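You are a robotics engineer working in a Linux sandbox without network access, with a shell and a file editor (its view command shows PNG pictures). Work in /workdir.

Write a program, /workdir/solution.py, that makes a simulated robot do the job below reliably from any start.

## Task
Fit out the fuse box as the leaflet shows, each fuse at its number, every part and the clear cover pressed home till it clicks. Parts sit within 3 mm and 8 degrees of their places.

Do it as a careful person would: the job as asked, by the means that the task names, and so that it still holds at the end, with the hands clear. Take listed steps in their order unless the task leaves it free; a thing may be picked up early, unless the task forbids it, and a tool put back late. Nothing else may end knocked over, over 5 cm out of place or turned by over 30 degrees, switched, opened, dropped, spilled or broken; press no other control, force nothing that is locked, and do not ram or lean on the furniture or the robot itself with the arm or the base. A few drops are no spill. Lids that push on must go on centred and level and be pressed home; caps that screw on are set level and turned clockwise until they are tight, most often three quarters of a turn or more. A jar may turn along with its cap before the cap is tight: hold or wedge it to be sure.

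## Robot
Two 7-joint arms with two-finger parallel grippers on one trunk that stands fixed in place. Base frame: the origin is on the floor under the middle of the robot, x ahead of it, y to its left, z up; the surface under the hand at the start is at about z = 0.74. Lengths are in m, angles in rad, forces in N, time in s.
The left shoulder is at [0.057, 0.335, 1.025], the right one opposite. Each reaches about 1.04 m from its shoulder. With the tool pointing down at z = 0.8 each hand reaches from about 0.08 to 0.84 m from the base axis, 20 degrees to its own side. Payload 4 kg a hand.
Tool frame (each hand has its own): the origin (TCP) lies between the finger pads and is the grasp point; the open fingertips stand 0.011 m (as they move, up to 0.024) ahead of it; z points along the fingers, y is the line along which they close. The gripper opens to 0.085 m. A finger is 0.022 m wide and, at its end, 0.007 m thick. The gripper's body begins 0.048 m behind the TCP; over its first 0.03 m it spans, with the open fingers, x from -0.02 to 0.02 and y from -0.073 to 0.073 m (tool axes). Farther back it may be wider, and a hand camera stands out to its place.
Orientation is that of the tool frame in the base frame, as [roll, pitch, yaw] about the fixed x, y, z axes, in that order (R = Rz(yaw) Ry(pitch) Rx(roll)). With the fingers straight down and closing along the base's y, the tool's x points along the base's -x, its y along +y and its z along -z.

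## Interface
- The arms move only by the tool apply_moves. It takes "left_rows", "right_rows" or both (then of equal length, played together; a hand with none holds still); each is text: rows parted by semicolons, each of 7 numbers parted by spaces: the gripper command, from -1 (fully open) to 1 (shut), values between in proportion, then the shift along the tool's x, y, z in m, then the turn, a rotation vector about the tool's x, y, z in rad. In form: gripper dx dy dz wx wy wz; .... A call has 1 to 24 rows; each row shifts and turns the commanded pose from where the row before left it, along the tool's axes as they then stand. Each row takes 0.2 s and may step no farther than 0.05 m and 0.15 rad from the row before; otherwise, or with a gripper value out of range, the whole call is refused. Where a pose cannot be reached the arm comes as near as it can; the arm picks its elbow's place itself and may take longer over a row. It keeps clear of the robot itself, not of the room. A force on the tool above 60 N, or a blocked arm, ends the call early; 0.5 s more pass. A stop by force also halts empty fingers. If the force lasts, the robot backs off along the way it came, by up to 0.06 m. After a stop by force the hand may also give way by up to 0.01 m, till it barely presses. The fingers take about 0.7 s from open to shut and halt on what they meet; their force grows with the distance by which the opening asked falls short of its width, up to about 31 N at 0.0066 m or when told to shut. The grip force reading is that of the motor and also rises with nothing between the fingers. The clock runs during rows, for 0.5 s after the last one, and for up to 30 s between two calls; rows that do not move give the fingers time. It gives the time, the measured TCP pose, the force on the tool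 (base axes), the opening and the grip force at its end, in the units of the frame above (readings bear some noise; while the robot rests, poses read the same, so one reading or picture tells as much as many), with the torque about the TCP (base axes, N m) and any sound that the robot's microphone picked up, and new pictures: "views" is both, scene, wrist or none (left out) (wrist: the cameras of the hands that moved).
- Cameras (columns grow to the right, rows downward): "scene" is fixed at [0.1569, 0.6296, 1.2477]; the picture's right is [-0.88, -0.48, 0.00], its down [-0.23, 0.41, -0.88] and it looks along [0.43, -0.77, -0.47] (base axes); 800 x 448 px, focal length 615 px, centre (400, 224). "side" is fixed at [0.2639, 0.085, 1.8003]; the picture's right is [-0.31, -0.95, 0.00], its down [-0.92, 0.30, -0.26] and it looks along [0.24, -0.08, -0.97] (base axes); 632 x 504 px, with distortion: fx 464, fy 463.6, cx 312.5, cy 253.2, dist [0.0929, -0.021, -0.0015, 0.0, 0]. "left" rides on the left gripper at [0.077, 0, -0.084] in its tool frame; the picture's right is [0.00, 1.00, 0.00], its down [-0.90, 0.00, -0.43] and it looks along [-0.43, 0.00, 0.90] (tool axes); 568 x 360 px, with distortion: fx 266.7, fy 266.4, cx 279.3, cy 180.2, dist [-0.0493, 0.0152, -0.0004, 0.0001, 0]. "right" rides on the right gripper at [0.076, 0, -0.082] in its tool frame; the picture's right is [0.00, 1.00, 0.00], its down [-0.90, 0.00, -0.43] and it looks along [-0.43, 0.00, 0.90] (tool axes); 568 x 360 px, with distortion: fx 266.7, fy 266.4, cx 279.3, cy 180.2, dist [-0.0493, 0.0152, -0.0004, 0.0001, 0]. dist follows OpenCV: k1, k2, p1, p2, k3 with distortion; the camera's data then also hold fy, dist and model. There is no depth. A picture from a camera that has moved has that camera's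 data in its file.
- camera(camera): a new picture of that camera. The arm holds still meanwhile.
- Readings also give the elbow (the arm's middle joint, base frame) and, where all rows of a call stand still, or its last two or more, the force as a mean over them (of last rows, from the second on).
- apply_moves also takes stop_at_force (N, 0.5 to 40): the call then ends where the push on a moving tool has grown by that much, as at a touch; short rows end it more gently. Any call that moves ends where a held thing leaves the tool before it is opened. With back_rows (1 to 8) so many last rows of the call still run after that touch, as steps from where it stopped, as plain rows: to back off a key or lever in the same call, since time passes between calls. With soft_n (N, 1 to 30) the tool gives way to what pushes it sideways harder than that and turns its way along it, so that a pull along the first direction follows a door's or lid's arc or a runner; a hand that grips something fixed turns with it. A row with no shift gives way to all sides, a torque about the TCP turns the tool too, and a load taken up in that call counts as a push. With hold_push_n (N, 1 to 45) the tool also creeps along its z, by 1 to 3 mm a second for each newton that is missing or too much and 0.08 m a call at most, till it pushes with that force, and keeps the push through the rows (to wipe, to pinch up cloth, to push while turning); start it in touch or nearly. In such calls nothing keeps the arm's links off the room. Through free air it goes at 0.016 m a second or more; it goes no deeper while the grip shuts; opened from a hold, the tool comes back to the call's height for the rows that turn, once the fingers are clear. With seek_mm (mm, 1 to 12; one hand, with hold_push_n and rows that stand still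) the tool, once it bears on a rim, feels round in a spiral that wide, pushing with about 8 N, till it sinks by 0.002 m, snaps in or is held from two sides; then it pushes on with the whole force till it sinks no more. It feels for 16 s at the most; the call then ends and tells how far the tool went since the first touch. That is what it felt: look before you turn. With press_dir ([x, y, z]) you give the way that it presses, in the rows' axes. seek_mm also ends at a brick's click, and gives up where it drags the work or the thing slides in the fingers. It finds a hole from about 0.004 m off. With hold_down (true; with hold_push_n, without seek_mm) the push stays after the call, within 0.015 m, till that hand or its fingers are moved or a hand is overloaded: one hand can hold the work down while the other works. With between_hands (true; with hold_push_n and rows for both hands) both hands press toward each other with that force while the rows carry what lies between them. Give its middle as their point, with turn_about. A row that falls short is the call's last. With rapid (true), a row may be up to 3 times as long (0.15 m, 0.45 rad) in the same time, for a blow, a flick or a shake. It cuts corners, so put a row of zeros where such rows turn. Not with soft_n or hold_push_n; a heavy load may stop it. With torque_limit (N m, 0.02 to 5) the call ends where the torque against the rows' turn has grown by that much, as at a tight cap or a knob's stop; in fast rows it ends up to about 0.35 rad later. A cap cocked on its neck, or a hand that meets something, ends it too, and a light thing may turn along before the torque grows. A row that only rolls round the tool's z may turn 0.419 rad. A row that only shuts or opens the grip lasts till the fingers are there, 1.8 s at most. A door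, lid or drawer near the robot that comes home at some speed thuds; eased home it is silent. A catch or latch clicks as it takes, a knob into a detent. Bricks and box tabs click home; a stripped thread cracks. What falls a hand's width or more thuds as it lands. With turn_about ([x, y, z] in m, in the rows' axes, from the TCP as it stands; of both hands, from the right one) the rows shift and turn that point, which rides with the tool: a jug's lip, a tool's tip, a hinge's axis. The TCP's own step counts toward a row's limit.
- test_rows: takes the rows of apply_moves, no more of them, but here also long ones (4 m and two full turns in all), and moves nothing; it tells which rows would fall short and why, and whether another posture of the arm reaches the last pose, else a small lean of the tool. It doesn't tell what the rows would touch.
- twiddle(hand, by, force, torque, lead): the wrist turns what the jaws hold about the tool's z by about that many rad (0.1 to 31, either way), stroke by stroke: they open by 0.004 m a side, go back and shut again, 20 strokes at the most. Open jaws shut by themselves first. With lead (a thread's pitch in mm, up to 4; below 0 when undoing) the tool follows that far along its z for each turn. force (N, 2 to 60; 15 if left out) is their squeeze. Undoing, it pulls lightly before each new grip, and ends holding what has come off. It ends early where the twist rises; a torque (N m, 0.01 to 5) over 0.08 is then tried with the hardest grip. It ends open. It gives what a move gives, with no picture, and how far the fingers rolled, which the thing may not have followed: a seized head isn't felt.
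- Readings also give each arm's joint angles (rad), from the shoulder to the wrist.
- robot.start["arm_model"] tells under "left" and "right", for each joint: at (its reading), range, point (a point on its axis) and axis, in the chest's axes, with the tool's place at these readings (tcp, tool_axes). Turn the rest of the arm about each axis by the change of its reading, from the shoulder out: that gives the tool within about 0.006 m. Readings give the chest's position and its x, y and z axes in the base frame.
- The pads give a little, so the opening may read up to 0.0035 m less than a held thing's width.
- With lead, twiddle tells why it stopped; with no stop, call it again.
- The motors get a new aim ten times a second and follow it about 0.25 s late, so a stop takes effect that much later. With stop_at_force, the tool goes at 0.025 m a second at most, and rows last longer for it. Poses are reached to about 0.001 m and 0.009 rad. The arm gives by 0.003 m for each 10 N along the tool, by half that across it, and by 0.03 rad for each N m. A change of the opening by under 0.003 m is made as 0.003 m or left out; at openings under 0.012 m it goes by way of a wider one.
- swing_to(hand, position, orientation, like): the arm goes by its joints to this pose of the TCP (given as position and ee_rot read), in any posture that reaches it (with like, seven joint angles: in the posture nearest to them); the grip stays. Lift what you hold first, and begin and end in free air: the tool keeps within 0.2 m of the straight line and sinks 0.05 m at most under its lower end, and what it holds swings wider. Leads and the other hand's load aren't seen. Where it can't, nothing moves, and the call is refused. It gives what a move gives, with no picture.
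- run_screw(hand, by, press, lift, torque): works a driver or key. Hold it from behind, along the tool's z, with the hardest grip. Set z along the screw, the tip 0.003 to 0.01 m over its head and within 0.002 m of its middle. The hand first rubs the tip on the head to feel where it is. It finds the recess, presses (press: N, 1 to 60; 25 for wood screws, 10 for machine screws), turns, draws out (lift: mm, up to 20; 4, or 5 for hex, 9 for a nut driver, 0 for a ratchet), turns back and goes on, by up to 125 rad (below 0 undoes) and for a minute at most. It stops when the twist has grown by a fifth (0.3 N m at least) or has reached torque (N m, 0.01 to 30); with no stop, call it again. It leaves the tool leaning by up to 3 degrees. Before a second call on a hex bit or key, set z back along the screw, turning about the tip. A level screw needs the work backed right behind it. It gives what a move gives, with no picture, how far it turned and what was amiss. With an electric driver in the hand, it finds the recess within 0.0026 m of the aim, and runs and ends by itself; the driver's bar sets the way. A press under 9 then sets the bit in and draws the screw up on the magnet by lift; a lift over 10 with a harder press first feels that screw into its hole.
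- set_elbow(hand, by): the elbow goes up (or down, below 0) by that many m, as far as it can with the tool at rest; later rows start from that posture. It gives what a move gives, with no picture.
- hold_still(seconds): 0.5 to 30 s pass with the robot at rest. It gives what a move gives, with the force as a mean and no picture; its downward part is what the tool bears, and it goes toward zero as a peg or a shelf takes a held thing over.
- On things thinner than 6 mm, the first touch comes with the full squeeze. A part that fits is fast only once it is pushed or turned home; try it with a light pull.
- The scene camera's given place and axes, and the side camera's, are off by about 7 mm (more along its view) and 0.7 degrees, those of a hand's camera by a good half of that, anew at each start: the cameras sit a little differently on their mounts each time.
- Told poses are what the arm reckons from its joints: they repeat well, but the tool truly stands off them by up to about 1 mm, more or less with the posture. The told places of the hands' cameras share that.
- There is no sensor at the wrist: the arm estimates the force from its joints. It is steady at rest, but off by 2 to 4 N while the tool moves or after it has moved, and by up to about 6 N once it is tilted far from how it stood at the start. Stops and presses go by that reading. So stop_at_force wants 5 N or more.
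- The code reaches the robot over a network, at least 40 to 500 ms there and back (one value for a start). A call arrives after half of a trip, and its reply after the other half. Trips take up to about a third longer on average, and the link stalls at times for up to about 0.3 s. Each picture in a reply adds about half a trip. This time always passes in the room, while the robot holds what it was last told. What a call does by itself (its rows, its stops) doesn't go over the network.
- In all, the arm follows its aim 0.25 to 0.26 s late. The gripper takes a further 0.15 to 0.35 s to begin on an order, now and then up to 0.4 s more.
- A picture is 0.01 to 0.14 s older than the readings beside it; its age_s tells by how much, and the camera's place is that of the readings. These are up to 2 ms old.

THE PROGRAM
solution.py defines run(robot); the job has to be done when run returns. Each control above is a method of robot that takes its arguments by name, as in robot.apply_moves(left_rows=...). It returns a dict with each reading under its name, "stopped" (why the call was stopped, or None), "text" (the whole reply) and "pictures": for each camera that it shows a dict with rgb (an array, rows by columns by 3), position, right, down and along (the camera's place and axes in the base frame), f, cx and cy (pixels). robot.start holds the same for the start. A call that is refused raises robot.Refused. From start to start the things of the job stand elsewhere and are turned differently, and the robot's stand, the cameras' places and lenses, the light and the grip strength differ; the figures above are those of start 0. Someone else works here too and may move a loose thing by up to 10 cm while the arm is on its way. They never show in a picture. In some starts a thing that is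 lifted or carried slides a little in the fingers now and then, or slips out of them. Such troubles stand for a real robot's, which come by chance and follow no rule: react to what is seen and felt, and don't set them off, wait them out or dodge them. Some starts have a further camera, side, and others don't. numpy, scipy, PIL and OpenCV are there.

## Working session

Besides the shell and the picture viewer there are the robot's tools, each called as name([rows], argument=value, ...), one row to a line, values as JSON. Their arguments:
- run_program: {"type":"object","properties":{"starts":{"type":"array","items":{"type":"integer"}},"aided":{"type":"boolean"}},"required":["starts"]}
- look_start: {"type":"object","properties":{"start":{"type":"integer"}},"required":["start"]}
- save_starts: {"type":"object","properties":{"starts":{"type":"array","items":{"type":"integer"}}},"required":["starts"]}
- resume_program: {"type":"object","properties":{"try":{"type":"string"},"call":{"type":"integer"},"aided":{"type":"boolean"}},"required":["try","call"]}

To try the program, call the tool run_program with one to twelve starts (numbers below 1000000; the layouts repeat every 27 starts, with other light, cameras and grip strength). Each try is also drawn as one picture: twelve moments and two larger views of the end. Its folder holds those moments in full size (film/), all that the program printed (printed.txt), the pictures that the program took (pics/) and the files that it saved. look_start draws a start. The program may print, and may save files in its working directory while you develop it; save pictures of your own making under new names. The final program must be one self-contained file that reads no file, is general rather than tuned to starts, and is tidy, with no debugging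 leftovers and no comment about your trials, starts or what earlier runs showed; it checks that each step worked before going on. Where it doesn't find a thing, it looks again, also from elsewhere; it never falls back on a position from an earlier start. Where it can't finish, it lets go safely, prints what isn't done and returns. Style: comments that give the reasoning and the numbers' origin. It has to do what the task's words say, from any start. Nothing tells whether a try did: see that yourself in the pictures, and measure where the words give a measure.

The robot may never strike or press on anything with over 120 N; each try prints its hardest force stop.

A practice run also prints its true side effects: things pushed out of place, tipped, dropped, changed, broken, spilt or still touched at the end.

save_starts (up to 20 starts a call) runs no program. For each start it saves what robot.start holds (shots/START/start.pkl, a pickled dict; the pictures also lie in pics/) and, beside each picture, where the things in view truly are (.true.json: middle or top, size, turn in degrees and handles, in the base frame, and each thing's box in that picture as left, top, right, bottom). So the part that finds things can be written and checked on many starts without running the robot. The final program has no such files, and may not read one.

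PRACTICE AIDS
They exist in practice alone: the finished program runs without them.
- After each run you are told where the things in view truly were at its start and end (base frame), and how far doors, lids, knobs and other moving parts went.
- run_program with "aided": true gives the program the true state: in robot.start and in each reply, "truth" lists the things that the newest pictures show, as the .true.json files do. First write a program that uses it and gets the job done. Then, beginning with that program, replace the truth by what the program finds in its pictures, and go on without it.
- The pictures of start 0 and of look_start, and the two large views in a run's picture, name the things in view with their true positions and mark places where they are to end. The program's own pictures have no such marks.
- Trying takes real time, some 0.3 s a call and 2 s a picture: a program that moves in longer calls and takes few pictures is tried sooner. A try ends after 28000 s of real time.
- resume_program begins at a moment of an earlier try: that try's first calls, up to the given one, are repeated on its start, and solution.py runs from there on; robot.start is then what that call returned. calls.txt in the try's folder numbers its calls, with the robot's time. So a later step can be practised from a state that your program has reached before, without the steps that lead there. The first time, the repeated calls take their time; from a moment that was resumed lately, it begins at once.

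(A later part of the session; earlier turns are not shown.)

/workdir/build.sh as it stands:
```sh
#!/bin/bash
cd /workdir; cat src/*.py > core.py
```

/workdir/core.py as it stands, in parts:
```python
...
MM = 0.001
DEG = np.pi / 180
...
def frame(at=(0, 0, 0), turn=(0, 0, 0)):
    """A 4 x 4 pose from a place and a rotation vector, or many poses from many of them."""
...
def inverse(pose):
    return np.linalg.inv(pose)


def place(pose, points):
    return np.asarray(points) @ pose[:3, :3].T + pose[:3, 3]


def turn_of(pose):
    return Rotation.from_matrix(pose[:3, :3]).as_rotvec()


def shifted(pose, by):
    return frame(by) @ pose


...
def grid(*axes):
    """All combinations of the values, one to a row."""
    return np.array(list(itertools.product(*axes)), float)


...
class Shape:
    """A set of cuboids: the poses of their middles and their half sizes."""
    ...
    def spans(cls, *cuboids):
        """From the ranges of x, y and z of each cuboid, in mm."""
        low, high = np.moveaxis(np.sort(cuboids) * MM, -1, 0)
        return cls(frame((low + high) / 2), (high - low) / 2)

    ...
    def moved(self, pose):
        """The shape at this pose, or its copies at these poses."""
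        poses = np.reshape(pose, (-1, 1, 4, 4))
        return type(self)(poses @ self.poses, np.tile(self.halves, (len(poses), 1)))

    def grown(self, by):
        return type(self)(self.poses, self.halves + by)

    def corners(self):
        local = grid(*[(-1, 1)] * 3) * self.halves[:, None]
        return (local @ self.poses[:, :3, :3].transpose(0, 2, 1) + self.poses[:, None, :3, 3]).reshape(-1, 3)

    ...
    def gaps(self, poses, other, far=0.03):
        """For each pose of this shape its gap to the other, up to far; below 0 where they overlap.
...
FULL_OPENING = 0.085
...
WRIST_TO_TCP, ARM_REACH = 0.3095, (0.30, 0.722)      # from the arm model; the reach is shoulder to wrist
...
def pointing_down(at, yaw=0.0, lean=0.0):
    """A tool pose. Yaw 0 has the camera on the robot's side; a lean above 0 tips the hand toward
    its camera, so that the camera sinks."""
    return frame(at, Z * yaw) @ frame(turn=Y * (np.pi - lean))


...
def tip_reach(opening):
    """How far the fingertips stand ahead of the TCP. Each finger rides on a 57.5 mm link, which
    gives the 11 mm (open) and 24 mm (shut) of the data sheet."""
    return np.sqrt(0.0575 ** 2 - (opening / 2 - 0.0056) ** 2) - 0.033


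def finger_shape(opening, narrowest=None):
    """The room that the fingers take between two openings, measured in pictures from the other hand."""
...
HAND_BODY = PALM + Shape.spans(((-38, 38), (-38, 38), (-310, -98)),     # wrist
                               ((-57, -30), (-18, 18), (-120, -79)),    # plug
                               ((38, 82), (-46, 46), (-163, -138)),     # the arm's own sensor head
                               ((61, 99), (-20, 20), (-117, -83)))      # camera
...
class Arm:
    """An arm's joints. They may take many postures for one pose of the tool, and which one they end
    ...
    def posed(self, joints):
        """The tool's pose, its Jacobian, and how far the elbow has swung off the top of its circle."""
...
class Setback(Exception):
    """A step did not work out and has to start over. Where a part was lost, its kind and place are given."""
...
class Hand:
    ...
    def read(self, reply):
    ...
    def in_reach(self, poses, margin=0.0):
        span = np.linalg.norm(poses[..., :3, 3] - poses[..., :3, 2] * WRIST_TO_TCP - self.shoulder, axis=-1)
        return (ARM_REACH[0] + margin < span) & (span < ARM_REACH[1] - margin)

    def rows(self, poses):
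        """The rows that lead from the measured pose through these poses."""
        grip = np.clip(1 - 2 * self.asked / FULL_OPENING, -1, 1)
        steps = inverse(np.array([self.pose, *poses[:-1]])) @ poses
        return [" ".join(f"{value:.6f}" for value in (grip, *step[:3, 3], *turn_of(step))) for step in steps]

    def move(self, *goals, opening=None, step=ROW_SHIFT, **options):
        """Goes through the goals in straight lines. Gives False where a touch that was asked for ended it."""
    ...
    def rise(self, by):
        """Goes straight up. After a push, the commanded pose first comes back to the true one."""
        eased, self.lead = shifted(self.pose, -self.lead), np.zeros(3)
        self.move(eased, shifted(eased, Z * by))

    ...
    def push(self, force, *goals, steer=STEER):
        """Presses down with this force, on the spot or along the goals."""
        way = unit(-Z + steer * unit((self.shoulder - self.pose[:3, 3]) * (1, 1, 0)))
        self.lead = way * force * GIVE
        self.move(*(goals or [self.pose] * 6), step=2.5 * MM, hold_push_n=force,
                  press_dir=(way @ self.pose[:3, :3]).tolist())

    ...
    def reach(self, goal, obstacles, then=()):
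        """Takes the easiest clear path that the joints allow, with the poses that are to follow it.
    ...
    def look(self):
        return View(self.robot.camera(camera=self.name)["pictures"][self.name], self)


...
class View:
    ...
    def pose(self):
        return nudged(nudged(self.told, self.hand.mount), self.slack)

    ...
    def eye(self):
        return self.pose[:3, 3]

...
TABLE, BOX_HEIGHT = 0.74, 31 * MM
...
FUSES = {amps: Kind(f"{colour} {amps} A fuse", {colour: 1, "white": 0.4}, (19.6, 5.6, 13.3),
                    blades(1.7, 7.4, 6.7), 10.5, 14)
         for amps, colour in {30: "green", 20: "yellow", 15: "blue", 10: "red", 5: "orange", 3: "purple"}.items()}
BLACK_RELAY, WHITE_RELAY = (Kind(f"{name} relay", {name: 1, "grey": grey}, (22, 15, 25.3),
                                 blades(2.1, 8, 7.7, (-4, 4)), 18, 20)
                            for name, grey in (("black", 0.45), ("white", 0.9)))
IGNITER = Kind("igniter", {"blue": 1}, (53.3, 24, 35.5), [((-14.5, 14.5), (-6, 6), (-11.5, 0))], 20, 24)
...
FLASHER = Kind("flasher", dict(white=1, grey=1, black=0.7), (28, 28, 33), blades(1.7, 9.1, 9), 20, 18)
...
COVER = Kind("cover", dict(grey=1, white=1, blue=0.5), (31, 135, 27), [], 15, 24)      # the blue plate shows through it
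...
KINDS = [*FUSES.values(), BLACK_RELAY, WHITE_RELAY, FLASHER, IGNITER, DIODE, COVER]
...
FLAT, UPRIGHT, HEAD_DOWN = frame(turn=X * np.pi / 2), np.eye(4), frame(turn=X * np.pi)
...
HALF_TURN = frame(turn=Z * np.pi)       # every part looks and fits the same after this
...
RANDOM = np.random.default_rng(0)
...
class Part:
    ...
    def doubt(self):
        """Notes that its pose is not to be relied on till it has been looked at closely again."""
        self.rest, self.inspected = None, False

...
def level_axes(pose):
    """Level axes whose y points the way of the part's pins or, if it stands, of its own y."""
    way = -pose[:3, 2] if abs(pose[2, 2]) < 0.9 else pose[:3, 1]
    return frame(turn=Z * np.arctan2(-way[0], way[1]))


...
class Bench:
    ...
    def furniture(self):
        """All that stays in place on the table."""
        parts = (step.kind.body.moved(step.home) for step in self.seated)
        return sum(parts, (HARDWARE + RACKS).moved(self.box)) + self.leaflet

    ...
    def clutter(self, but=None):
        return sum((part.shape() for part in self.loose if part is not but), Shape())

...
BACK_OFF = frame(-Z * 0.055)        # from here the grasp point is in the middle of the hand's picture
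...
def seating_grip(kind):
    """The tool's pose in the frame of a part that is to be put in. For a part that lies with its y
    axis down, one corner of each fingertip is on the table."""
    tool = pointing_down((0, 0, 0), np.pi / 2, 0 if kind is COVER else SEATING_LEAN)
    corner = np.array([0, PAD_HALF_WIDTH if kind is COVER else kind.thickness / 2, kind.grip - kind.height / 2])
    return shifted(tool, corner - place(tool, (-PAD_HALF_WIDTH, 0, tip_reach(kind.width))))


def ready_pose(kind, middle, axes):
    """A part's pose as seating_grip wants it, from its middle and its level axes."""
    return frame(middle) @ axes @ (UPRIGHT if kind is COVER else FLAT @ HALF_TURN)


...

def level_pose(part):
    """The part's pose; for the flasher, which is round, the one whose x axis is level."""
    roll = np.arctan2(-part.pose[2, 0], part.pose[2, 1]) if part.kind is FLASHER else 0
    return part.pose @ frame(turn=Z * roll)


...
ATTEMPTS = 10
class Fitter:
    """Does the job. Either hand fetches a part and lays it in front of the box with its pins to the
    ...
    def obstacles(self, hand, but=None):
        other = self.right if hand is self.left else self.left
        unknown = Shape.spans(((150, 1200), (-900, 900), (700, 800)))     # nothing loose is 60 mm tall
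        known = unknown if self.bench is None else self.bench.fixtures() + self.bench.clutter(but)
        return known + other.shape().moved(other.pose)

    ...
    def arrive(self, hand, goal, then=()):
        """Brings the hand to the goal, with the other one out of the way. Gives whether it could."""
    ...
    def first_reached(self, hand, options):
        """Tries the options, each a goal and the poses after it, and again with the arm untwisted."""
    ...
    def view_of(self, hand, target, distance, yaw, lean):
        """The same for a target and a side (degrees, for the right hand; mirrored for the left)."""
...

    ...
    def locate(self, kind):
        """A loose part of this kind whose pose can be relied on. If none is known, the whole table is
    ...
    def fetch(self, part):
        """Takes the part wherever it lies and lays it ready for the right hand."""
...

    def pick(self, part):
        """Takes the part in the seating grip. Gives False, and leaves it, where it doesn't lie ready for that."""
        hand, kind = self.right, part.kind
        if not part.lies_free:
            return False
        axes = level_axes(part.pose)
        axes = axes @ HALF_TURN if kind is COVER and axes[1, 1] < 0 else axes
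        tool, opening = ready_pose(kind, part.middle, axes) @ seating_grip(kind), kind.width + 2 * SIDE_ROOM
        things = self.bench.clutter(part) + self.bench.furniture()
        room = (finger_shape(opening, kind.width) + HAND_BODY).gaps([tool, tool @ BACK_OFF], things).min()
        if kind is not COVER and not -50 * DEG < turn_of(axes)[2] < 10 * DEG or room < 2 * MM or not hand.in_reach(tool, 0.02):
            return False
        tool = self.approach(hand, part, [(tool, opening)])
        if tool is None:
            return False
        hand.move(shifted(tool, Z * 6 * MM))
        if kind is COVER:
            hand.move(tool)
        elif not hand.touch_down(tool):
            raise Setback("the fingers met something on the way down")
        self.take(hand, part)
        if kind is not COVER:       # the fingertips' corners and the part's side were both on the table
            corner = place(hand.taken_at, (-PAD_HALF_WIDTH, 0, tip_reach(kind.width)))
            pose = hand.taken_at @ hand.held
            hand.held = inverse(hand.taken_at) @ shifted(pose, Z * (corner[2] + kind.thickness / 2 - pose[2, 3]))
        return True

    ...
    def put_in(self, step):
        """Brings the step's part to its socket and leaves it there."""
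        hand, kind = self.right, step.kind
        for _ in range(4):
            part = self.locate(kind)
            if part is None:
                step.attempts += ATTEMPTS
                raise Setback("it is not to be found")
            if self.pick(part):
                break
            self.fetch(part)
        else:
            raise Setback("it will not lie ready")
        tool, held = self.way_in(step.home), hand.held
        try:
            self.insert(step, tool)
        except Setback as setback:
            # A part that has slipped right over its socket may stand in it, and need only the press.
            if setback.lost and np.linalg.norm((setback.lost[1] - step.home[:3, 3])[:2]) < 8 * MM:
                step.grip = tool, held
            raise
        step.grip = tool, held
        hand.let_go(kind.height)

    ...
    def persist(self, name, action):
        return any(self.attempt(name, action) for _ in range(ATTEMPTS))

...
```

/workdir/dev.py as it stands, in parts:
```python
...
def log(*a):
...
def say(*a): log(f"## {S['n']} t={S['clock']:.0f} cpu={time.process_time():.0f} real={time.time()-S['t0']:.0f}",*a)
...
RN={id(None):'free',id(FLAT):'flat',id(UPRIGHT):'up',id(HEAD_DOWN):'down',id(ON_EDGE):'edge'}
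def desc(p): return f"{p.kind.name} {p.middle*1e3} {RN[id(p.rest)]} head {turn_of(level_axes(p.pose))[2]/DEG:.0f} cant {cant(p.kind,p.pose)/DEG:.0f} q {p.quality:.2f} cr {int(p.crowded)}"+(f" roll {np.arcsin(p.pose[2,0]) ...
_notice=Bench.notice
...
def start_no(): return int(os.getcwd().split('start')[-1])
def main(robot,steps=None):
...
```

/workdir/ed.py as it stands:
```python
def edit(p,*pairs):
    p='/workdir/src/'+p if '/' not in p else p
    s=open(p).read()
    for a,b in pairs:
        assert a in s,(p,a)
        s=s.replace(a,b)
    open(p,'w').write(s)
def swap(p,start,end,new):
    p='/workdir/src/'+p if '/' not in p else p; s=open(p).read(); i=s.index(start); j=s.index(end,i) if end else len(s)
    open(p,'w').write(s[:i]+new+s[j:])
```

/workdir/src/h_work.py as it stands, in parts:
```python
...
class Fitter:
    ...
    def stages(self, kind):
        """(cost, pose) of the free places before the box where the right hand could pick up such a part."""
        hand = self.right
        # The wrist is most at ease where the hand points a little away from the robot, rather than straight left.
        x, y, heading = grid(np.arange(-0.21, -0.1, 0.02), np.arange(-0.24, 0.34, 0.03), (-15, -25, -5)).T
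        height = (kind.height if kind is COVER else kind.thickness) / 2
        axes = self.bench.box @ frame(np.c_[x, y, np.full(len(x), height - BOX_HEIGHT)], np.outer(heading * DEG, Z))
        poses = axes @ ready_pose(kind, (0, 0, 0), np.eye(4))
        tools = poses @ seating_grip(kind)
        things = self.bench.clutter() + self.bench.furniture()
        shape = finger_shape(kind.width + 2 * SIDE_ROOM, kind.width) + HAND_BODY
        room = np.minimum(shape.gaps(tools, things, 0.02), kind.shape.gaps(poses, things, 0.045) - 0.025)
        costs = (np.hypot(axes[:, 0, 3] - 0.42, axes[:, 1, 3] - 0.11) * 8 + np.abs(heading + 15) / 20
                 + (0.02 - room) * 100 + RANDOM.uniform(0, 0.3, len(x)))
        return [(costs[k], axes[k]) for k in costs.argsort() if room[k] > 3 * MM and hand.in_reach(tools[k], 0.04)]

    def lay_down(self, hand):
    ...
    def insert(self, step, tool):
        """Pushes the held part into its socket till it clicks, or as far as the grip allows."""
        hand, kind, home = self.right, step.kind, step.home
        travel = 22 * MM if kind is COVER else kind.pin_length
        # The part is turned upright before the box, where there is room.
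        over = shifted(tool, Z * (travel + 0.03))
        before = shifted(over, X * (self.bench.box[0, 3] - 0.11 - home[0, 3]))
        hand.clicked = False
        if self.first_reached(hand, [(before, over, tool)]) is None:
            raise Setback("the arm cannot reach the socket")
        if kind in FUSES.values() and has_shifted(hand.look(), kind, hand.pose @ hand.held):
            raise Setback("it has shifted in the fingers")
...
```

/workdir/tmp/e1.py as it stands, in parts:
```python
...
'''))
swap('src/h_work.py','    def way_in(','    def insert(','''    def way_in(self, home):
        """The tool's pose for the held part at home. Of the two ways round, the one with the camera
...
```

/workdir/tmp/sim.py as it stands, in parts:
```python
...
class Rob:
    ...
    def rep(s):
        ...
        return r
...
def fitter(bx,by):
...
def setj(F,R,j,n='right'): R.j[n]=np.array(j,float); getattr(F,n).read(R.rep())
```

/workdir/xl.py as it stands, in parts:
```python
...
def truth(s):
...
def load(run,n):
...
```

```bash
cd /workdir/tmp && cat > s2.py <<'EOF'
from sim import *
R,F=fitter(.597,-.068); h=F.right
def span(T): return np.linalg.norm(T[:3,3]-T[:3,2]*WRIST_TO_TCP-h.shoulder)
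for kind in (WHITE_RELAY,FUSES[3],FLASHER,IGNITER):
  for x,y,head in((.408,.112,-15),(.408,.112,-17),(.408,.112,-20),(.428,.082,-16),(.417,.112,-15),(.43,.14,-15)):
    axes=frame(turn=Z*head*DEG); tool=ready_pose(kind,(x,y,.74+kind.thickness/2),axes)@seating_grip(kind)
    setj(F,R,Arm.EASY); h.asked=R.w['right']=.034; h.read(R.rep())
    ok=h.reach(tool@BACK_OFF,F.obstacles(h),[tool])
    print(kind.name,x,y,head,f'{span(tool):.3f} {span(tool@BACK_OFF):.3f}',ok,h.joints)
EOF
OMP_NUM_THREADS=1 python s2.py
```

```text
white relay 0.408 0.112 -15 0.341 0.302 True [ 0.13  1.06 -0.38  2.35  0.7  -0.96  0.47]
white relay 0.408 0.112 -17 0.335 0.293 False [-0.43  0.3   0.    1.7   0.    1.14  0.  ]
white relay 0.408 0.112 -20 0.326 0.282 False [-0.43  0.3   0.    1.7   0.    1.14  0.  ]
white relay 0.428 0.082 -16 0.341 0.305 True [-0.07  1.1  -0.5   2.34  0.73 -0.83  0.57]
white relay 0.417 0.112 -15 0.348 0.310 True [ 0.08  1.07 -0.42  2.32  0.7  -0.91  0.48]
white relay 0.43 0.14 -15 0.373 0.333 True [ 0.15  1.06 -0.42  2.25  0.67 -0.87  0.42]
purple 3 A fuse 0.408 0.112 -15 0.342 0.303 True [ 0.13  1.06 -0.37  2.35  0.7  -0.96  0.46]
purple 3 A fuse 0.408 0.112 -17 0.336 0.294 False [-0.43  0.3   0.    1.7   0.    1.14  0.  ]
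purple 3 A fuse 0.408 0.112 -20 0.327 0.283 False [-0.43  0.3   0.    1.7   0.    1.14  0.  ]
purple 3 A fuse 0.428 0.082 -16 0.342 0.305 True [-0.07  1.1  -0.5   2.33  0.73 -0.83  0.56]
purple 3 A fuse 0.417 0.112 -15 0.349 0.311 True [ 0.09  1.07 -0.42  2.32  0.7  -0.91  0.48]
purple 3 A fuse 0.43 0.14 -15 0.374 0.334 True [ 0.16  1.06 -0.42  2.25  0.67 -0.87  0.42]
flasher 0.408 0.112 -15 0.343 0.303 True [ 0.14  1.06 -0.37  2.34  0.7  -0.96  0.46]
flasher 0.408 0.112 -17 0.336 0.295 False [-0.43  0.3   0.    1.7   0.    1.14  0.  ]
flasher 0.408 0.112 -20 0.328 0.283 False [-0.43  0.3   0.    1.7   0.    1.14  0.  ]
flasher 0.428 0.082 -16 0.342 0.306 True [-0.06  1.1  -0.5   2.33  0.73 -0.84  0.56]
flasher 0.417 0.112 -15 0.350 0.311 True [ 0.09  1.07 -0.42  2.32  0.7  -0.91  0.47]
flasher 0.43 0.14 -15 0.375 0.334 True [ 0.16  1.06 -0.42  2.24  0.67 -0.87  0.42]
igniter 0.408 0.112 -15 0.346 0.306 True [ 0.15  1.06 -0.37  2.33  0.69 -0.96  0.45]
igniter 0.408 0.112 -17 0.340 0.298 False [-0.43  0.3   0.    1.7   0.    1.14  0.  ]
igniter 0.408 0.112 -20 0.331 0.287 False [-0.43  0.3   0.    1.7   0.    1.14  0.  ]
igniter 0.428 0.082 -16 0.345 0.309 True [-0.05  1.1  -0.49  2.32  0.72 -0.84  0.55]
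igniter 0.417 0.112 -15 0.353 0.314 True [ 0.11  1.07 -0.41  2.31  0.7  -0.91  0.47]
igniter 0.43 0.14 -15 0.378 0.338 True [ 0.17  1.06 -0.41  2.23  0.67 -0.87  0.41]
```

```bash
cd /workdir && python - <<'EOF'
from ed import *
edit('src/h_work.py',
("""        return [(costs[k], axes[k]) for k in costs.argsort() if room[k] > 3 * MM and hand.in_reach(tools[k], 0.04)]
""","""        usable = (room > 3 * MM) & hand.in_reach(tools, 0.04) & hand.in_reach(tools @ BACK_OFF, 0.015)
        return [(costs[k], axes[k]) for k in costs.argsort() if usable[k]]
"""),
("travel = 22 * MM if kind is COVER else kind.pin_length","travel = 7 * MM if kind is COVER else kind.pin_length       # from the first touch to home"))
EOF
./build.sh; cd tmp; cat > s3.py <<'EOF'
from sim import *
class P:
    def __init__(s,k,T): s.k=k; s.T=T
    def shape(s): return s.k.shape.moved(s.T)
def kind_of(n):
    for k in KINDS:
        w=k.name.split()
        if w[0] in n and w[-1] in n: return k
for L in range(27):
    T=truth(L); 
    box=[t for t in T if 'box' in t['name']]
    f=glob.glob(f'/workdir/runs/03[4-9]_start*/log.txt'); f=[x for x in f if int(x.split('start')[1].split('/')[0])%27==L]
    if not f: print(L,'no run'); continue
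    d=pickle.load(open(sorted(glob.glob(f[0][:-7]+'v*.pkl'))[-1],'rb')); bx=d['box']
    R,F=fitter(*bx[:2,3]); F.bench.loose=[P(k,frame(t['centre'],Z*(t['yaw']+90)*DEG)@(UPRIGHT if k is COVER else FLAT)) for t in T if (k:=kind_of(t['name']))]
    out=[]
    for k in (WHITE_RELAY,IGNITER,FUSES[3]):
        S=F.stages(k); out.append(f"{len(S):3d} {S[0][0]:.1f} {S[0][1][:2,3]} {turn_of(S[0][1])[2]/DEG:.0f}" if S else 'NONE')
    print(L,len(F.bench.loose),bx[:2,3],' | '.join(out))
EOF
OMP_NUM_THREADS=1 python s3.py
```

```text
0 16 [ 0.55 -0.07]  84 1.1 [0.4  0.08] -5 |  74 1.1 [0.4  0.05] -5 |  91 1.0 [0.42 0.05] -5
1 16 [ 0.55 -0.02]  73 0.8 [0.4  0.19] -15 |  56 1.2 [0.38 0.19] -15 |  79 0.7 [0.4  0.16] -15
2 16 [0.6  0.03] 138 0.3 [0.45 0.09] -15 | 118 0.3 [0.45 0.09] -15 | 145 0.4 [0.45 0.09] -15
3 16 [ 0.55 -0.12]  95 0.9 [0.38 0.21] -15 |  77 1.3 [0.36 0.21] -15 |  95 0.9 [0.38 0.21] -15
4 16 [0.55 0.03]  80 0.9 [0.4  0.12] -5 |  64 1.1 [0.38 0.12] -5 |  89 0.8 [0.4  0.12] -5
5 16 [0.6  0.03] 149 0.2 [0.43 0.12] -15 | 127 0.4 [0.41 0.15] -15 | 152 0.2 [0.43 0.12] -15
6 16 [ 0.55 -0.02]  53 1.0 [0.38 0.13] -5 |  43 1.2 [0.36 0.13] -5 |  63 0.9 [0.38 0.1 ] -5
7 16 [0.55 0.08]  77 0.7 [0.4  0.17] -15 |  57 1.0 [0.38 0.14] -5 |  82 0.8 [0.4  0.17] -15
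8 16 [ 0.55 -0.12]  87 0.8 [0.44 0.18] -15 |  82 0.7 [0.44 0.18] -15 |  93 0.7 [0.44 0.15] -15
9 16 [0.55 0.03]  15 1.6 [0.34 0.18] -5 |   2 3.1 [0.34 0.18] -5 |  26 1.4 [0.34 0.18] -5
10 16 [ 0.6  -0.07] 132 0.5 [0.45 0.05] -15 | 114 0.6 [0.47 0.05] -15 | 142 0.2 [0.43 0.11] -15
11 16 [0.55 0.08] 139 0.3 [0.42 0.14] -15 | 125 0.5 [0.42 0.14] -15 | 155 0.3 [0.42 0.14] -15
12 16 [ 0.55 -0.07]  57 1.0 [0.44 0.2 ] -15 |  44 1.0 [0.42 0.2 ] -15 |  67 0.9 [0.44 0.2 ] -15
13 16 [0.55 0.03]  89 0.6 [0.44 0.09] -15 |  56 0.9 [0.44 0.12] -15 |  95 0.6 [0.44 0.09] -15
14 16 [0.6  0.03] 153 1.2 [0.39 0.24] -15 | 128 1.2 [0.39 0.21] -15 | 159 1.1 [0.41 0.21] -15
15 16 [ 0.6  -0.02]  96 0.9 [0.41 0.07] -5 |  77 0.9 [0.39 0.1 ] -5 | 102 0.8 [0.39 0.1 ] -5
16 16 [ 0.6  -0.07]  70 0.4 [0.43 0.11] -15 |  49 0.9 [0.47 0.17] -15 |  76 0.4 [0.43 0.11] -15
17 16 [ 0.55 -0.07]  82 0.9 [0.4 0.2] -15 |  69 0.9 [0.38 0.2 ] -15 |  91 0.9 [0.4 0.2] -15
18 16 [ 0.6  -0.02] 108 1.1 [0.39 0.19] -15 |  90 1.2 [0.41 0.25] -15 | 116 1.1 [0.39 0.19] -15
19 16 [0.55 0.03]  69 0.8 [0.44 0.09] -15 |  42 1.1 [0.42 0.15] -15 |  75 0.8 [0.42 0.15] -15
20 16 [0.6  0.03]  82 0.4 [0.45 0.09] -15 |  52 0.4 [0.43 0.09] -15 |  89 0.4 [0.45 0.09] -15
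21 16 [ 0.55 -0.02]  64 0.4 [0.42 0.13] -15 |  49 0.3 [0.42 0.13] -15 |  69 0.3 [0.42 0.13] -15
22 16 [ 0.55 -0.02]  75 0.4 [0.42 0.13] -15 |  58 0.3 [0.42 0.13] -15 |  77 0.2 [0.42 0.13] -15
23 16 [ 0.55 -0.02]  93 0.7 [0.4  0.19] -15 |  77 1.0 [0.38 0.19] -15 |  96 0.7 [0.4  0.19] -15
24 16 [0.6  0.03] 104 1.0 [0.47 0.  ] -15 |  71 0.9 [0.45 0.  ] -15 | 115 0.9 [0.45 0.03] -15
25 16 [ 0.55 -0.02]  82 0.7 [0.4  0.16] -15 |  66 1.1 [0.38 0.13] -5 |  89 0.7 [0.4  0.16] -15
26 16 [0.55 0.13]  89 0.7 [0.44 0.07] -15 |  67 0.9 [0.44 0.07] -15 | 102 0.6 [0.42 0.1 ] -5
```

```bash
cd /workdir && python - <<'EOF'
from ed import *
edit('src/h_work.py',
("""        usable = (room > 3 * MM) & hand.in_reach(tools, 0.04) & hand.in_reach(tools @ BACK_OFF, 0.015)
""","""        usable = (room > 3 * MM) & hand.in_reach(tools, 0.04) & hand.in_reach(tools @ BACK_OFF)
"""),
("""                 + (0.02 - room) * 100 + RANDOM.uniform(0, 0.3, len(x)))""",
"""                 + (0.02 - room) * 100 + 2 * ~hand.in_reach(tools @ BACK_OFF, 0.015) + RANDOM.uniform(0, 0.3, len(x)))"""),
("grid(np.arange(-0.21, -0.1, 0.02), np.arange(-0.24, 0.34, 0.03), (-15, -25, -5)).T","grid(np.arange(-0.23, -0.1, 0.02), np.arange(-0.24, 0.4, 0.02), (-25, -15, -5, 3)).T"))
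EOF
./build.sh; cd tmp; OMP_NUM_THREADS=1 python s3.py | awk '$1==9||$1==6||$1==12||$1==0||$1==16'; cat > s4.py <<'EOF'
from sim import *
R,F=fitter(.547,.03); h=F.right
kind=IGNITER
for head in(3,-5,-15):
  print('heading',head,np.arange(-.16,.42,.04))
  for x in (.32,.34,.36,.38,.40,.42,.44,.47):
    row=''
    for y in np.arange(-.16,.42,.04):
        axes=frame(turn=Z*head*DEG); tool=ready_pose(kind,(x,y,.752),axes)@seating_grip(kind)
        if not (h.in_reach(tool,.04) and h.in_reach(tool@BACK_OFF)): row+='  .  '; continue
        setj(F,R,Arm.EASY); h.asked=R.w['right']=.064; h.read(R.rep())
        a=h.reach(tool@BACK_OFF,F.obstacles(h),[tool])
        row+=f' {h.arm.posed(h.joints)[2]/DEG:3.0f} ' if a else '  X  '
    print(x,row)
EOF
OMP_NUM_THREADS=1 python s4.py; python - <<'EOF'
import sys; sys.path.insert(0,'/workdir')
from xl import *
for t in truth(9): print(t['name'],t['centre'])
EOF
```

```text
0 16 [ 0.55 -0.07] 307 0.9 [0.38 0.09] -5 | 271 1.1 [0.44 0.23] -15 | 321 1.0 [0.38 0.09] -5
6 16 [ 0.55 -0.02] 257 0.9 [0.38 0.12] -5 | 211 1.2 [0.36 0.14] -5 | 281 0.9 [0.38 0.1 ] -5
9 16 [0.55 0.03] 140 1.4 [0.34 0.19] -5 |  80 1.6 [0.32 0.19] -5 | 173 1.5 [0.34 0.19] -5
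12 16 [ 0.55 -0.07] 224 0.9 [0.42 0.21] -15 | 176 0.9 [0.4  0.21] -15 | 240 0.9 [0.44 0.19] -15
16 16 [ 0.6  -0.07] 254 0.3 [0.43 0.11] -15 | 184 0.8 [0.47 0.15] -15 | 283 0.4 [0.43 0.11] -15
heading 3 [-0.16 -0.12 -0.08 -0.04  0.    0.04  0.08  0.12  0.16  0.2   0.24  0.28  0.32  0.36  0.4 ]
0.32   .    .    .    .    .    .    .    40   36   33   31   30   30   61   58 
0.34   .    .    .    .    .    .    52   47   43   40   38   36   64   61   58 
0.36   59   62   .    .    64   61   57   53   49   46   44   43   63   60   58 
0.38   59   63   65   55   59   64   61   58   55   52   50   49   62   60   58 
0.4   60   63   51   54   58   61   64   61   59   57   55   63   62   60   58 
0.42   60   63   51   54   57   59   61   64   62   61   59   62   61   60   59 
0.44   60   63   50   53   56   58   60   62   65   63   62   62   61   60   59 
0.47   60   62   50   53   55   57   59   60   61   61   61   61   60   60   59 
heading -5 [-0.16 -0.12 -0.08 -0.04  0.    0.04  0.08  0.12  0.16  0.2   0.24  0.28  0.32  0.36  0.4 ]
0.32   .    .    .    .    .    .    .    .    .    12   10    8    7   60   55 
0.34   .    .    .    .    .    .    .    .    21   18   15   13   64   59   55 
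0.36   .    .    .    .    .    .    .    31   27   23   21   19   63   59   54 
0.38   .    .    .    .    .    .    43   37   32   29   26   24   62   58   54 
0.4   62   64   .    .    60   54   49   43   39   35   32   30   61   58   54 
0.42   62   64   55   64   62   58   54   49   45   41   38   64   61   58   55 
0.44   62   64   54   58   64   61   58   54   50   47   44   63   60   58   55 
0.47   62   65   53   57   60   64   62   59   57   54   63   62   60   58   55 
heading -15 [-0.16 -0.12 -0.08 -0.04  0.    0.04  0.08  0.12  0.16  0.2   0.24  0.28  0.32  0.36  0.4 ]
0.32   .    .    .    .    .    .    .    .    .    .    11   14   62   56   49 
0.34   .    .    .    .    .    .    .    .    .     4    7   10   61   55   48 
0.36   .    .    .    .    .    .    .    .    .     1    3    5   60   54   48 
0.38   .    .    .    .    .    .    .    .     9    5    2   64   59   53   47 
0.4   .    .    .    .    .    .    .    18   13    9    6   63   58   52   47 
0.42   .    .    .    .    .    .    28   22   18   14   11   62   57   52   46 
0.44   64   .    .    .    .    40   33   28   23   19   16   61   56   51   46 
0.47   64   65   63   59   54   48   41   36   31   27   63   60   55   51   47 
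green thirty amp fuse [0.628, 0.3, 0.757]
blue fifteen amp fuse [0.415, 0.158, 0.743]
red ten amp fuse [0.7, 0.095, 0.743]
orange five amp fuse [0.381, 0.346, 0.743]
yellow twenty amp fuse [0.406, 0.221, 0.743]
red ten amp fuse [0.386, 0.284, 0.743]
purple three amp fuse [0.706, 0.198, 0.743]
blue fifteen amp fuse [0.589, 0.297, 0.743]
black relay [0.67, -0.156, 0.752]
white relay [0.444, -0.173, 0.747]
white relay [0.725, -0.287, 0.747]
black relay [0.423, 0.027, 0.747]
round flasher [0.755, -0.416, 0.754]
brown diode [0.421, -0.126, 0.745]
blue igniter [0.338, -0.28, 0.752]
clear fuse cover [0.757, 0.268, 0.753]
```

```bash
cd /workdir/tmp && cat > s5.py <<'EOF'
from sim import *
kind=FLASHER
rolls=np.arange(-90,91,15)
print('      ',rolls)
for bx,by in((.547,-.118),(.547,-.018),(.547,.132),(.597,-.068),(.597,.032)):
  R,F=fitter(bx,by); h=F.right; B=F.bench
  for s in B.steps[:4]: s.done=True
  step=B.steps[4]; rows=['','']
  for roll in rolls:
    axes=frame(turn=Z*-15*DEG); pose=ready_pose(kind,(.42,.13,.754),axes); tool=pose@seating_grip(kind)
    p=pose@frame(turn=Z*roll*DEG); 
    if abs(np.arcsin(p[2,0])/DEG-roll)>1: p=pose@frame(turn=-Z*roll*DEG)
    h.kind=None; setj(F,R,Arm.EASY); h.asked=R.w['right']=.028; h.read(R.rep()); assert h.reach(shifted(tool,Z*.045),F.obstacles(h)); j0=h.joints.copy()
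    h.kind=kind; h.held=inverse(tool)@p
    shape = finger_shape(kind.width, kind.width - 10 * MM) + HAND_BODY.grown(4 * MM)
    tools=sorted(np.array([step.home, step.home @ HALF_TURN]) @ inverse(h.held), key=lambda tool: tool[:2, 0].sum())
    for k,T in enumerate(tools):
        r=''
        if not h.in_reach(T,3*MM): r='far'
        elif shape.gaps(T,F.obstacles(h))[0]<-3*MM: r='room'
        else:
            over=shifted(T,Z*.039); before=shifted(over,X*(bx-.11-step.home[0,3]))
            for name,j in(('a',j0),('b',Arm.EASY)):
                setj(F,R,j)
                if F.arrive(h,before,[over,T]) and F.arrive(h,over,[T]): r=f'{name}{h.arm.posed(h.joints)[2]/DEG:.0f}'; break
            else: r='X'
        rows[k]+=f'{r:>5}'
  print(bx,by); print(rows[0]); print(rows[1])
EOF
OMP_NUM_THREADS=1 python s5.py
```

```text
       [-90 -75 -60 -45 -30 -15   0  15  30  45  60  75  90]
0.547 -0.118
    X    X    X    X  a15  a22  a29  a36  a42  a46  a22    X    X
  far  far  far  a41  a37  a31  a23  a12   a0   a9  a49  far  far
0.547 -0.018
   a5   a7    X  a15   a7  a15  a23  a30  a37  a42  a24  a25   a5
  far  far  far  far  far  a29  a20  a10   a1   a9  a46  far  far
0.547 0.132
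  a31  a33  a16   a0   a4   a3  a12  a21  a30  far  a28  a29  a31
  far  far  far  far  far  far  far  far   a1   a8  far  far  far
0.597 -0.068
   a4   a7    X   a1  a11  a19  a28  a36  a42  far   a6   a4   a4
  far  far  far  far  far  far  a25  a16   a6   a2  far  far  far
0.597 0.032
   a1  a12   a4  a17   a2  a12  a21  a30  a38  far   a6   a5   a1
  far  far  far  far  far  far  far  a14   a5   a2  far  far  far
```

```bash
cd /workdir && python - <<'EOF'
from ed import *
edit('src/g_grips.py',
('''def level_pose(part):
    """The part's pose; for the flasher, which is round, the one whose x axis is level."""
    roll = np.arctan2(-part.pose[2, 0], part.pose[2, 1]) if part.kind is FLASHER else 0
    return part.pose @ frame(turn=Z * roll)
''','''def roll_of(part):
    """The least turn about its axis that would bring the round flasher's blades level; 0 for other parts."""
    return (np.arctan2(-part.pose[2, 0], part.pose[2, 1]) + np.pi / 2) % np.pi - np.pi / 2 if part.kind is FLASHER else 0


def level_pose(part):
    return part.pose @ frame(turn=Z * roll_of(part))
'''))
edit('src/h_work.py',
('''    def pick(self, part):
''','''    def roll(self, part, turn):
        """Rolls the flasher under the shut fingertips. Gives False, and leaves it, where there is no room."""
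        hand, kind = self.right, part.kind
        # Its top travels twice as far as its axis, and the touch wanders along the tips, which last for 70 degrees.
        way = np.clip(turn, -70 * DEG, 70 * DEG) * kind.width * np.cross(part.pose[:3, 2], Z)
        top = part.middle + Z * (kind.width / 2 + tip_reach(0)) - way / 4
        tools = pointing_down(top, turn_of(level_axes(part.pose))[2]) @ np.array([np.eye(4), HALF_TURN])
        rolled, hand.asked = shifted(part.pose, way / 2), 0
        if not part.lies_free or kind.shape.gaps(rolled, self.bench.clutter(part) + self.bench.furniture())[0] < 4 * MM:
            return False
        number = self.first_reached(hand, [(shifted(tool, Z * 0.02), tool, shifted(tool, way)) for tool in tools])
        if number is None:
            return False
        part.doubt()
        hand.move(shifted(tools[number], Z * 4 * MM))
        hand.push(7, steer=0)
        hand.push(7, shifted(hand.pose, way), steer=0)
        hand.rise(0.04)
        part.pose = rolled
        return True

    def pick(self, part):
'''),
('''        for _ in range(4):
            part = self.locate(kind)
            if part is None:
                step.attempts += ATTEMPTS
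                raise Setback("it is not to be found")
            if self.pick(part):
''','''        for number in range(6):
            part = self.locate(kind)
            if part is None:
                step.attempts += ATTEMPTS
                raise Setback("it is not to be found")
            # Blades that lie far from level are hard to make out, and would need the hand to lean out of its reach.
            if 0 < number < 4 and abs(roll_of(part)) > 22 * DEG and self.roll(part, roll_of(part)):
                continue
            if self.pick(part):
'''))
edit('dev.py',("""roll {np.arcsin(p.pose[2,0])/DEG:.0f}""","""roll {roll_of(p)/DEG:.0f}"""))
EOF
./build.sh; cat > solution.py <<'EOF'
import sys; sys.path.insert(0,'/workdir')
import dev
from core import *
from dev import S,say,log
def cover_exp(F,tilt):
    h=F.right; B=F.bench
    F.persist('cover',lambda:F.fetch(F.locate(COVER)))
    part=F.locate(COVER); c=part.middle; yaw=turn_of(level_axes(part.pose))[2]; B.loose.remove(part)
    things=B.clutter()+B.furniture()
    T0=frame(turn=X*tilt*DEG)@pointing_down((0,0,0),-np.pi)
    ys=sorted(np.arange(-.15,.25,.02),key=lambda y:-min((finger_shape(.031)+HAND_BODY+Shape.spans(((-70,70),(-50,30),(0,30)))).gaps(shifted(T0,(.41,y,.775)),things,.04)[0],.04)+abs(y-.08)*.02)
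    yaw=(yaw+np.pi)%np.pi-np.pi/2
    for k in range(5):
        h.asked=.06
        Ts=[pointing_down(np.r_[c[:2],B.table+.016+tip_reach(.03)],yaw+a) for a in(0,np.pi)]
        n=F.first_reached(h,[(shifted(T,Z*.05),T) for T in Ts])
        if n is None: say('no reach'); return
        h.move(Ts[n],step=.005,stop_at_force=7); h.move(opening=0); say('width',h.opening); h.rise(.06)
        G=shifted(T0,np.array([.41,ys[0],B.table+.045])-place(T0,Z*tip_reach(.03))); Gs=[G,G@HALF_TURN]
        n=F.first_reached(h,[(shifted(G,Z*.03),G) for G in Gs])
        if n is None: say('no reach 2'); return
        G=Gs[n]; say('way round',n)
        h.move(G); h.move(shifted(G,-Z*.035),step=.002,stop_at_force=6); say('tip height',place(h.pose,Z*tip_reach(h.opening))[2]-B.table,h.opening)
        h.look()
        h.rise(.002); h.move(opening=h.opening+.006); h.move(h.pose@frame(-Z*.05),step=.01); h.rise(.03)
        h.asked=FULL_OPENING
        F.view_of(h,np.array([.41,ys[0],TABLE]),.3,-90,-25)
        Tr=h.robot.camera(camera='right')['truth']; Tr=Tr['things'] if isinstance(Tr,dict) else Tr
        t=[t for t in Tr if 'cover' in t['name']][0]; say('ROLLED',t); c=np.array(t['centre']); yaw=0
        for y,l in((-180,10),(-270,10),(-90,10),(-90,-55)): F.view_of(h,c,.18,y,l)
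def run(robot):
    s=dev.start_no(); S['cap']=750
    if s>=160:
        def fit_out(self):
            try: cover_exp(self,{160:52,161:58,162:64,163:58}[s])
            except Setback as e: say('setback',e)
        Fitter.fit_out=fit_out; dev.main(robot)
    elif s>=156:
        fo=Fitter.fit_out
        def fit_out(self):
            def prep():
                self.fetch(self.locate(FLASHER))
                for turn in {156:(65,),157:(-65,),158:(45,45),159:(-40,)}[s]:
                    p=self.locate(FLASHER); say('roll',self.roll(p,turn*DEG))
                self.fetch(self.locate(FLASHER))
            self.persist('prep',prep); fo(self)
        Fitter.fit_out=fit_out; dev.main(robot,[4])
    else: S['drop']=[BLACK_RELAY,BLACK_RELAY,WHITE_RELAY]; dev.main(robot,[0,1])
EOF
cd tmp; cat > s6.py <<'EOF'
from sim import *
R,F=fitter(.547,-.018); h=F.right
for tilt in(58,-58):
 for yaw0 in (0,-np.pi):
  print(tilt,yaw0,np.arange(-.15,.26,.05))
  for x in(.36,.41,.45):
    row=''
    for y in np.arange(-.15,.26,.05):
        setj(F,R,Arm.EASY); h.asked=R.w['right']=.031; h.read(R.rep())
        T0=frame(turn=X*tilt*DEG)@pointing_down((0,0,0),yaw0); G=shifted(T0,np.array([x,y,.785])-place(T0,Z*tip_reach(.03)))
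        a=F.arrive(h,shifted(G,Z*.03),[G,shifted(G,-Z*.025)@frame(-Z*.05)]); row+=f' {h.arm.posed(h.joints)[2]/DEG:3.0f} ' if a else '  X  '
    print(x,row)
for tilt in(45,52,58,64):
    T=frame(turn=X*tilt*DEG)@pointing_down((0,0,0),0); T=shifted(T,-place(T,Z*tip_reach(.031)))
    print(tilt,[round(c[:,2].min()*1e3) for c in (finger_shape(.037)+HAND_BODY).moved(T).corners().reshape(-1,8,3)])
EOF
OMP_NUM_THREADS=1 python s6.py
```

```text
58 0 [-0.15 -0.1  -0.05  0.    0.05  0.1   0.15  0.2   0.25]
0.36    1    3    7   11   15   17   19   21   19 
0.41    1    2    6   10   13   16   18   21   38 
0.45    2    2    5    8   11   14   17   19   21 
58 -3.141592653589793 [-0.15 -0.1  -0.05  0.    0.05  0.1   0.15  0.2   0.25]
0.36   27   35   59   59   56   53   50   47   45 
0.41   27   32   39   50   59   58   56   54   52 
0.45   27   31   36   43   50   56   59   59   57 
-58 0 [-0.15 -0.1  -0.05  0.    0.05  0.1   0.15  0.2   0.25]
0.36   34   36   28   X    X    X    X    X    X  
0.41   32   34   25   X    X    X    X    X    X  
0.45   31   32   X    X    X    X    X    X    X  
-58 -3.141592653589793 [-0.15 -0.1  -0.05  0.    0.05  0.1   0.15  0.2   0.25]
0.36    8    9   10   X    X    X    X    X    X  
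0.41    6    7    7   X    X    X    X    X    X  
0.45    4    5   X    X    X    X    X    X    X  
45 [-18, 14, -18, 22, -3, 33, -8, 42, -9, 57, 21, 59, 60, 82, 61]
52 [-20, 15, -21, 24, -8, 32, -16, 40, -21, 53, 11, 45, 49, 63, 50]
58 [-22, 16, -24, 25, -12, 31, -23, 37, -30, 49, 2, 32, 39, 47, 40]
64 [-23, 17, -26, 25, -17, 29, -29, 34, -40, 44, -6, 19, 29, 30, 29]Traceback (most recent call last):
  File "<stdin>", line 56, in <module>
  File "/workdir/ed.py", line 3, in edit
    s=open(p).read()
      ~~~~^^^
FileNotFoundError: [Errno 2] No such file or directory: '/workdir/src/dev.py'
```

```bash
cd /workdir && cat ed.py && sed -i 's/roll {np.arcsin(p.pose\[2,0\])\/DEG:.0f}/roll {roll_of(p)\/DEG:.0f}/' dev.py && grep -c "roll_of" dev.py core.py && sed -i 's/pointing_down((0,0,0),-np.pi)/pointing_down((0,0,0),0)/' solution.py && python -c "import solution"
```

```text
def edit(p,*pairs):
    p='/workdir/src/'+p if '/' not in p else p
    s=open(p).read()
    for a,b in pairs:
        assert a in s,(p,a)
        s=s.replace(a,b)
    open(p,'w').write(s)
def swap(p,start,end,new):
    p='/workdir/src/'+p if '/' not in p else p; s=open(p).read(); i=s.index(start); j=s.index(end,i) if end else len(s)
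    open(p,'w').write(s[:i]+new+s[j:])
dev.py:1
core.py:3
```

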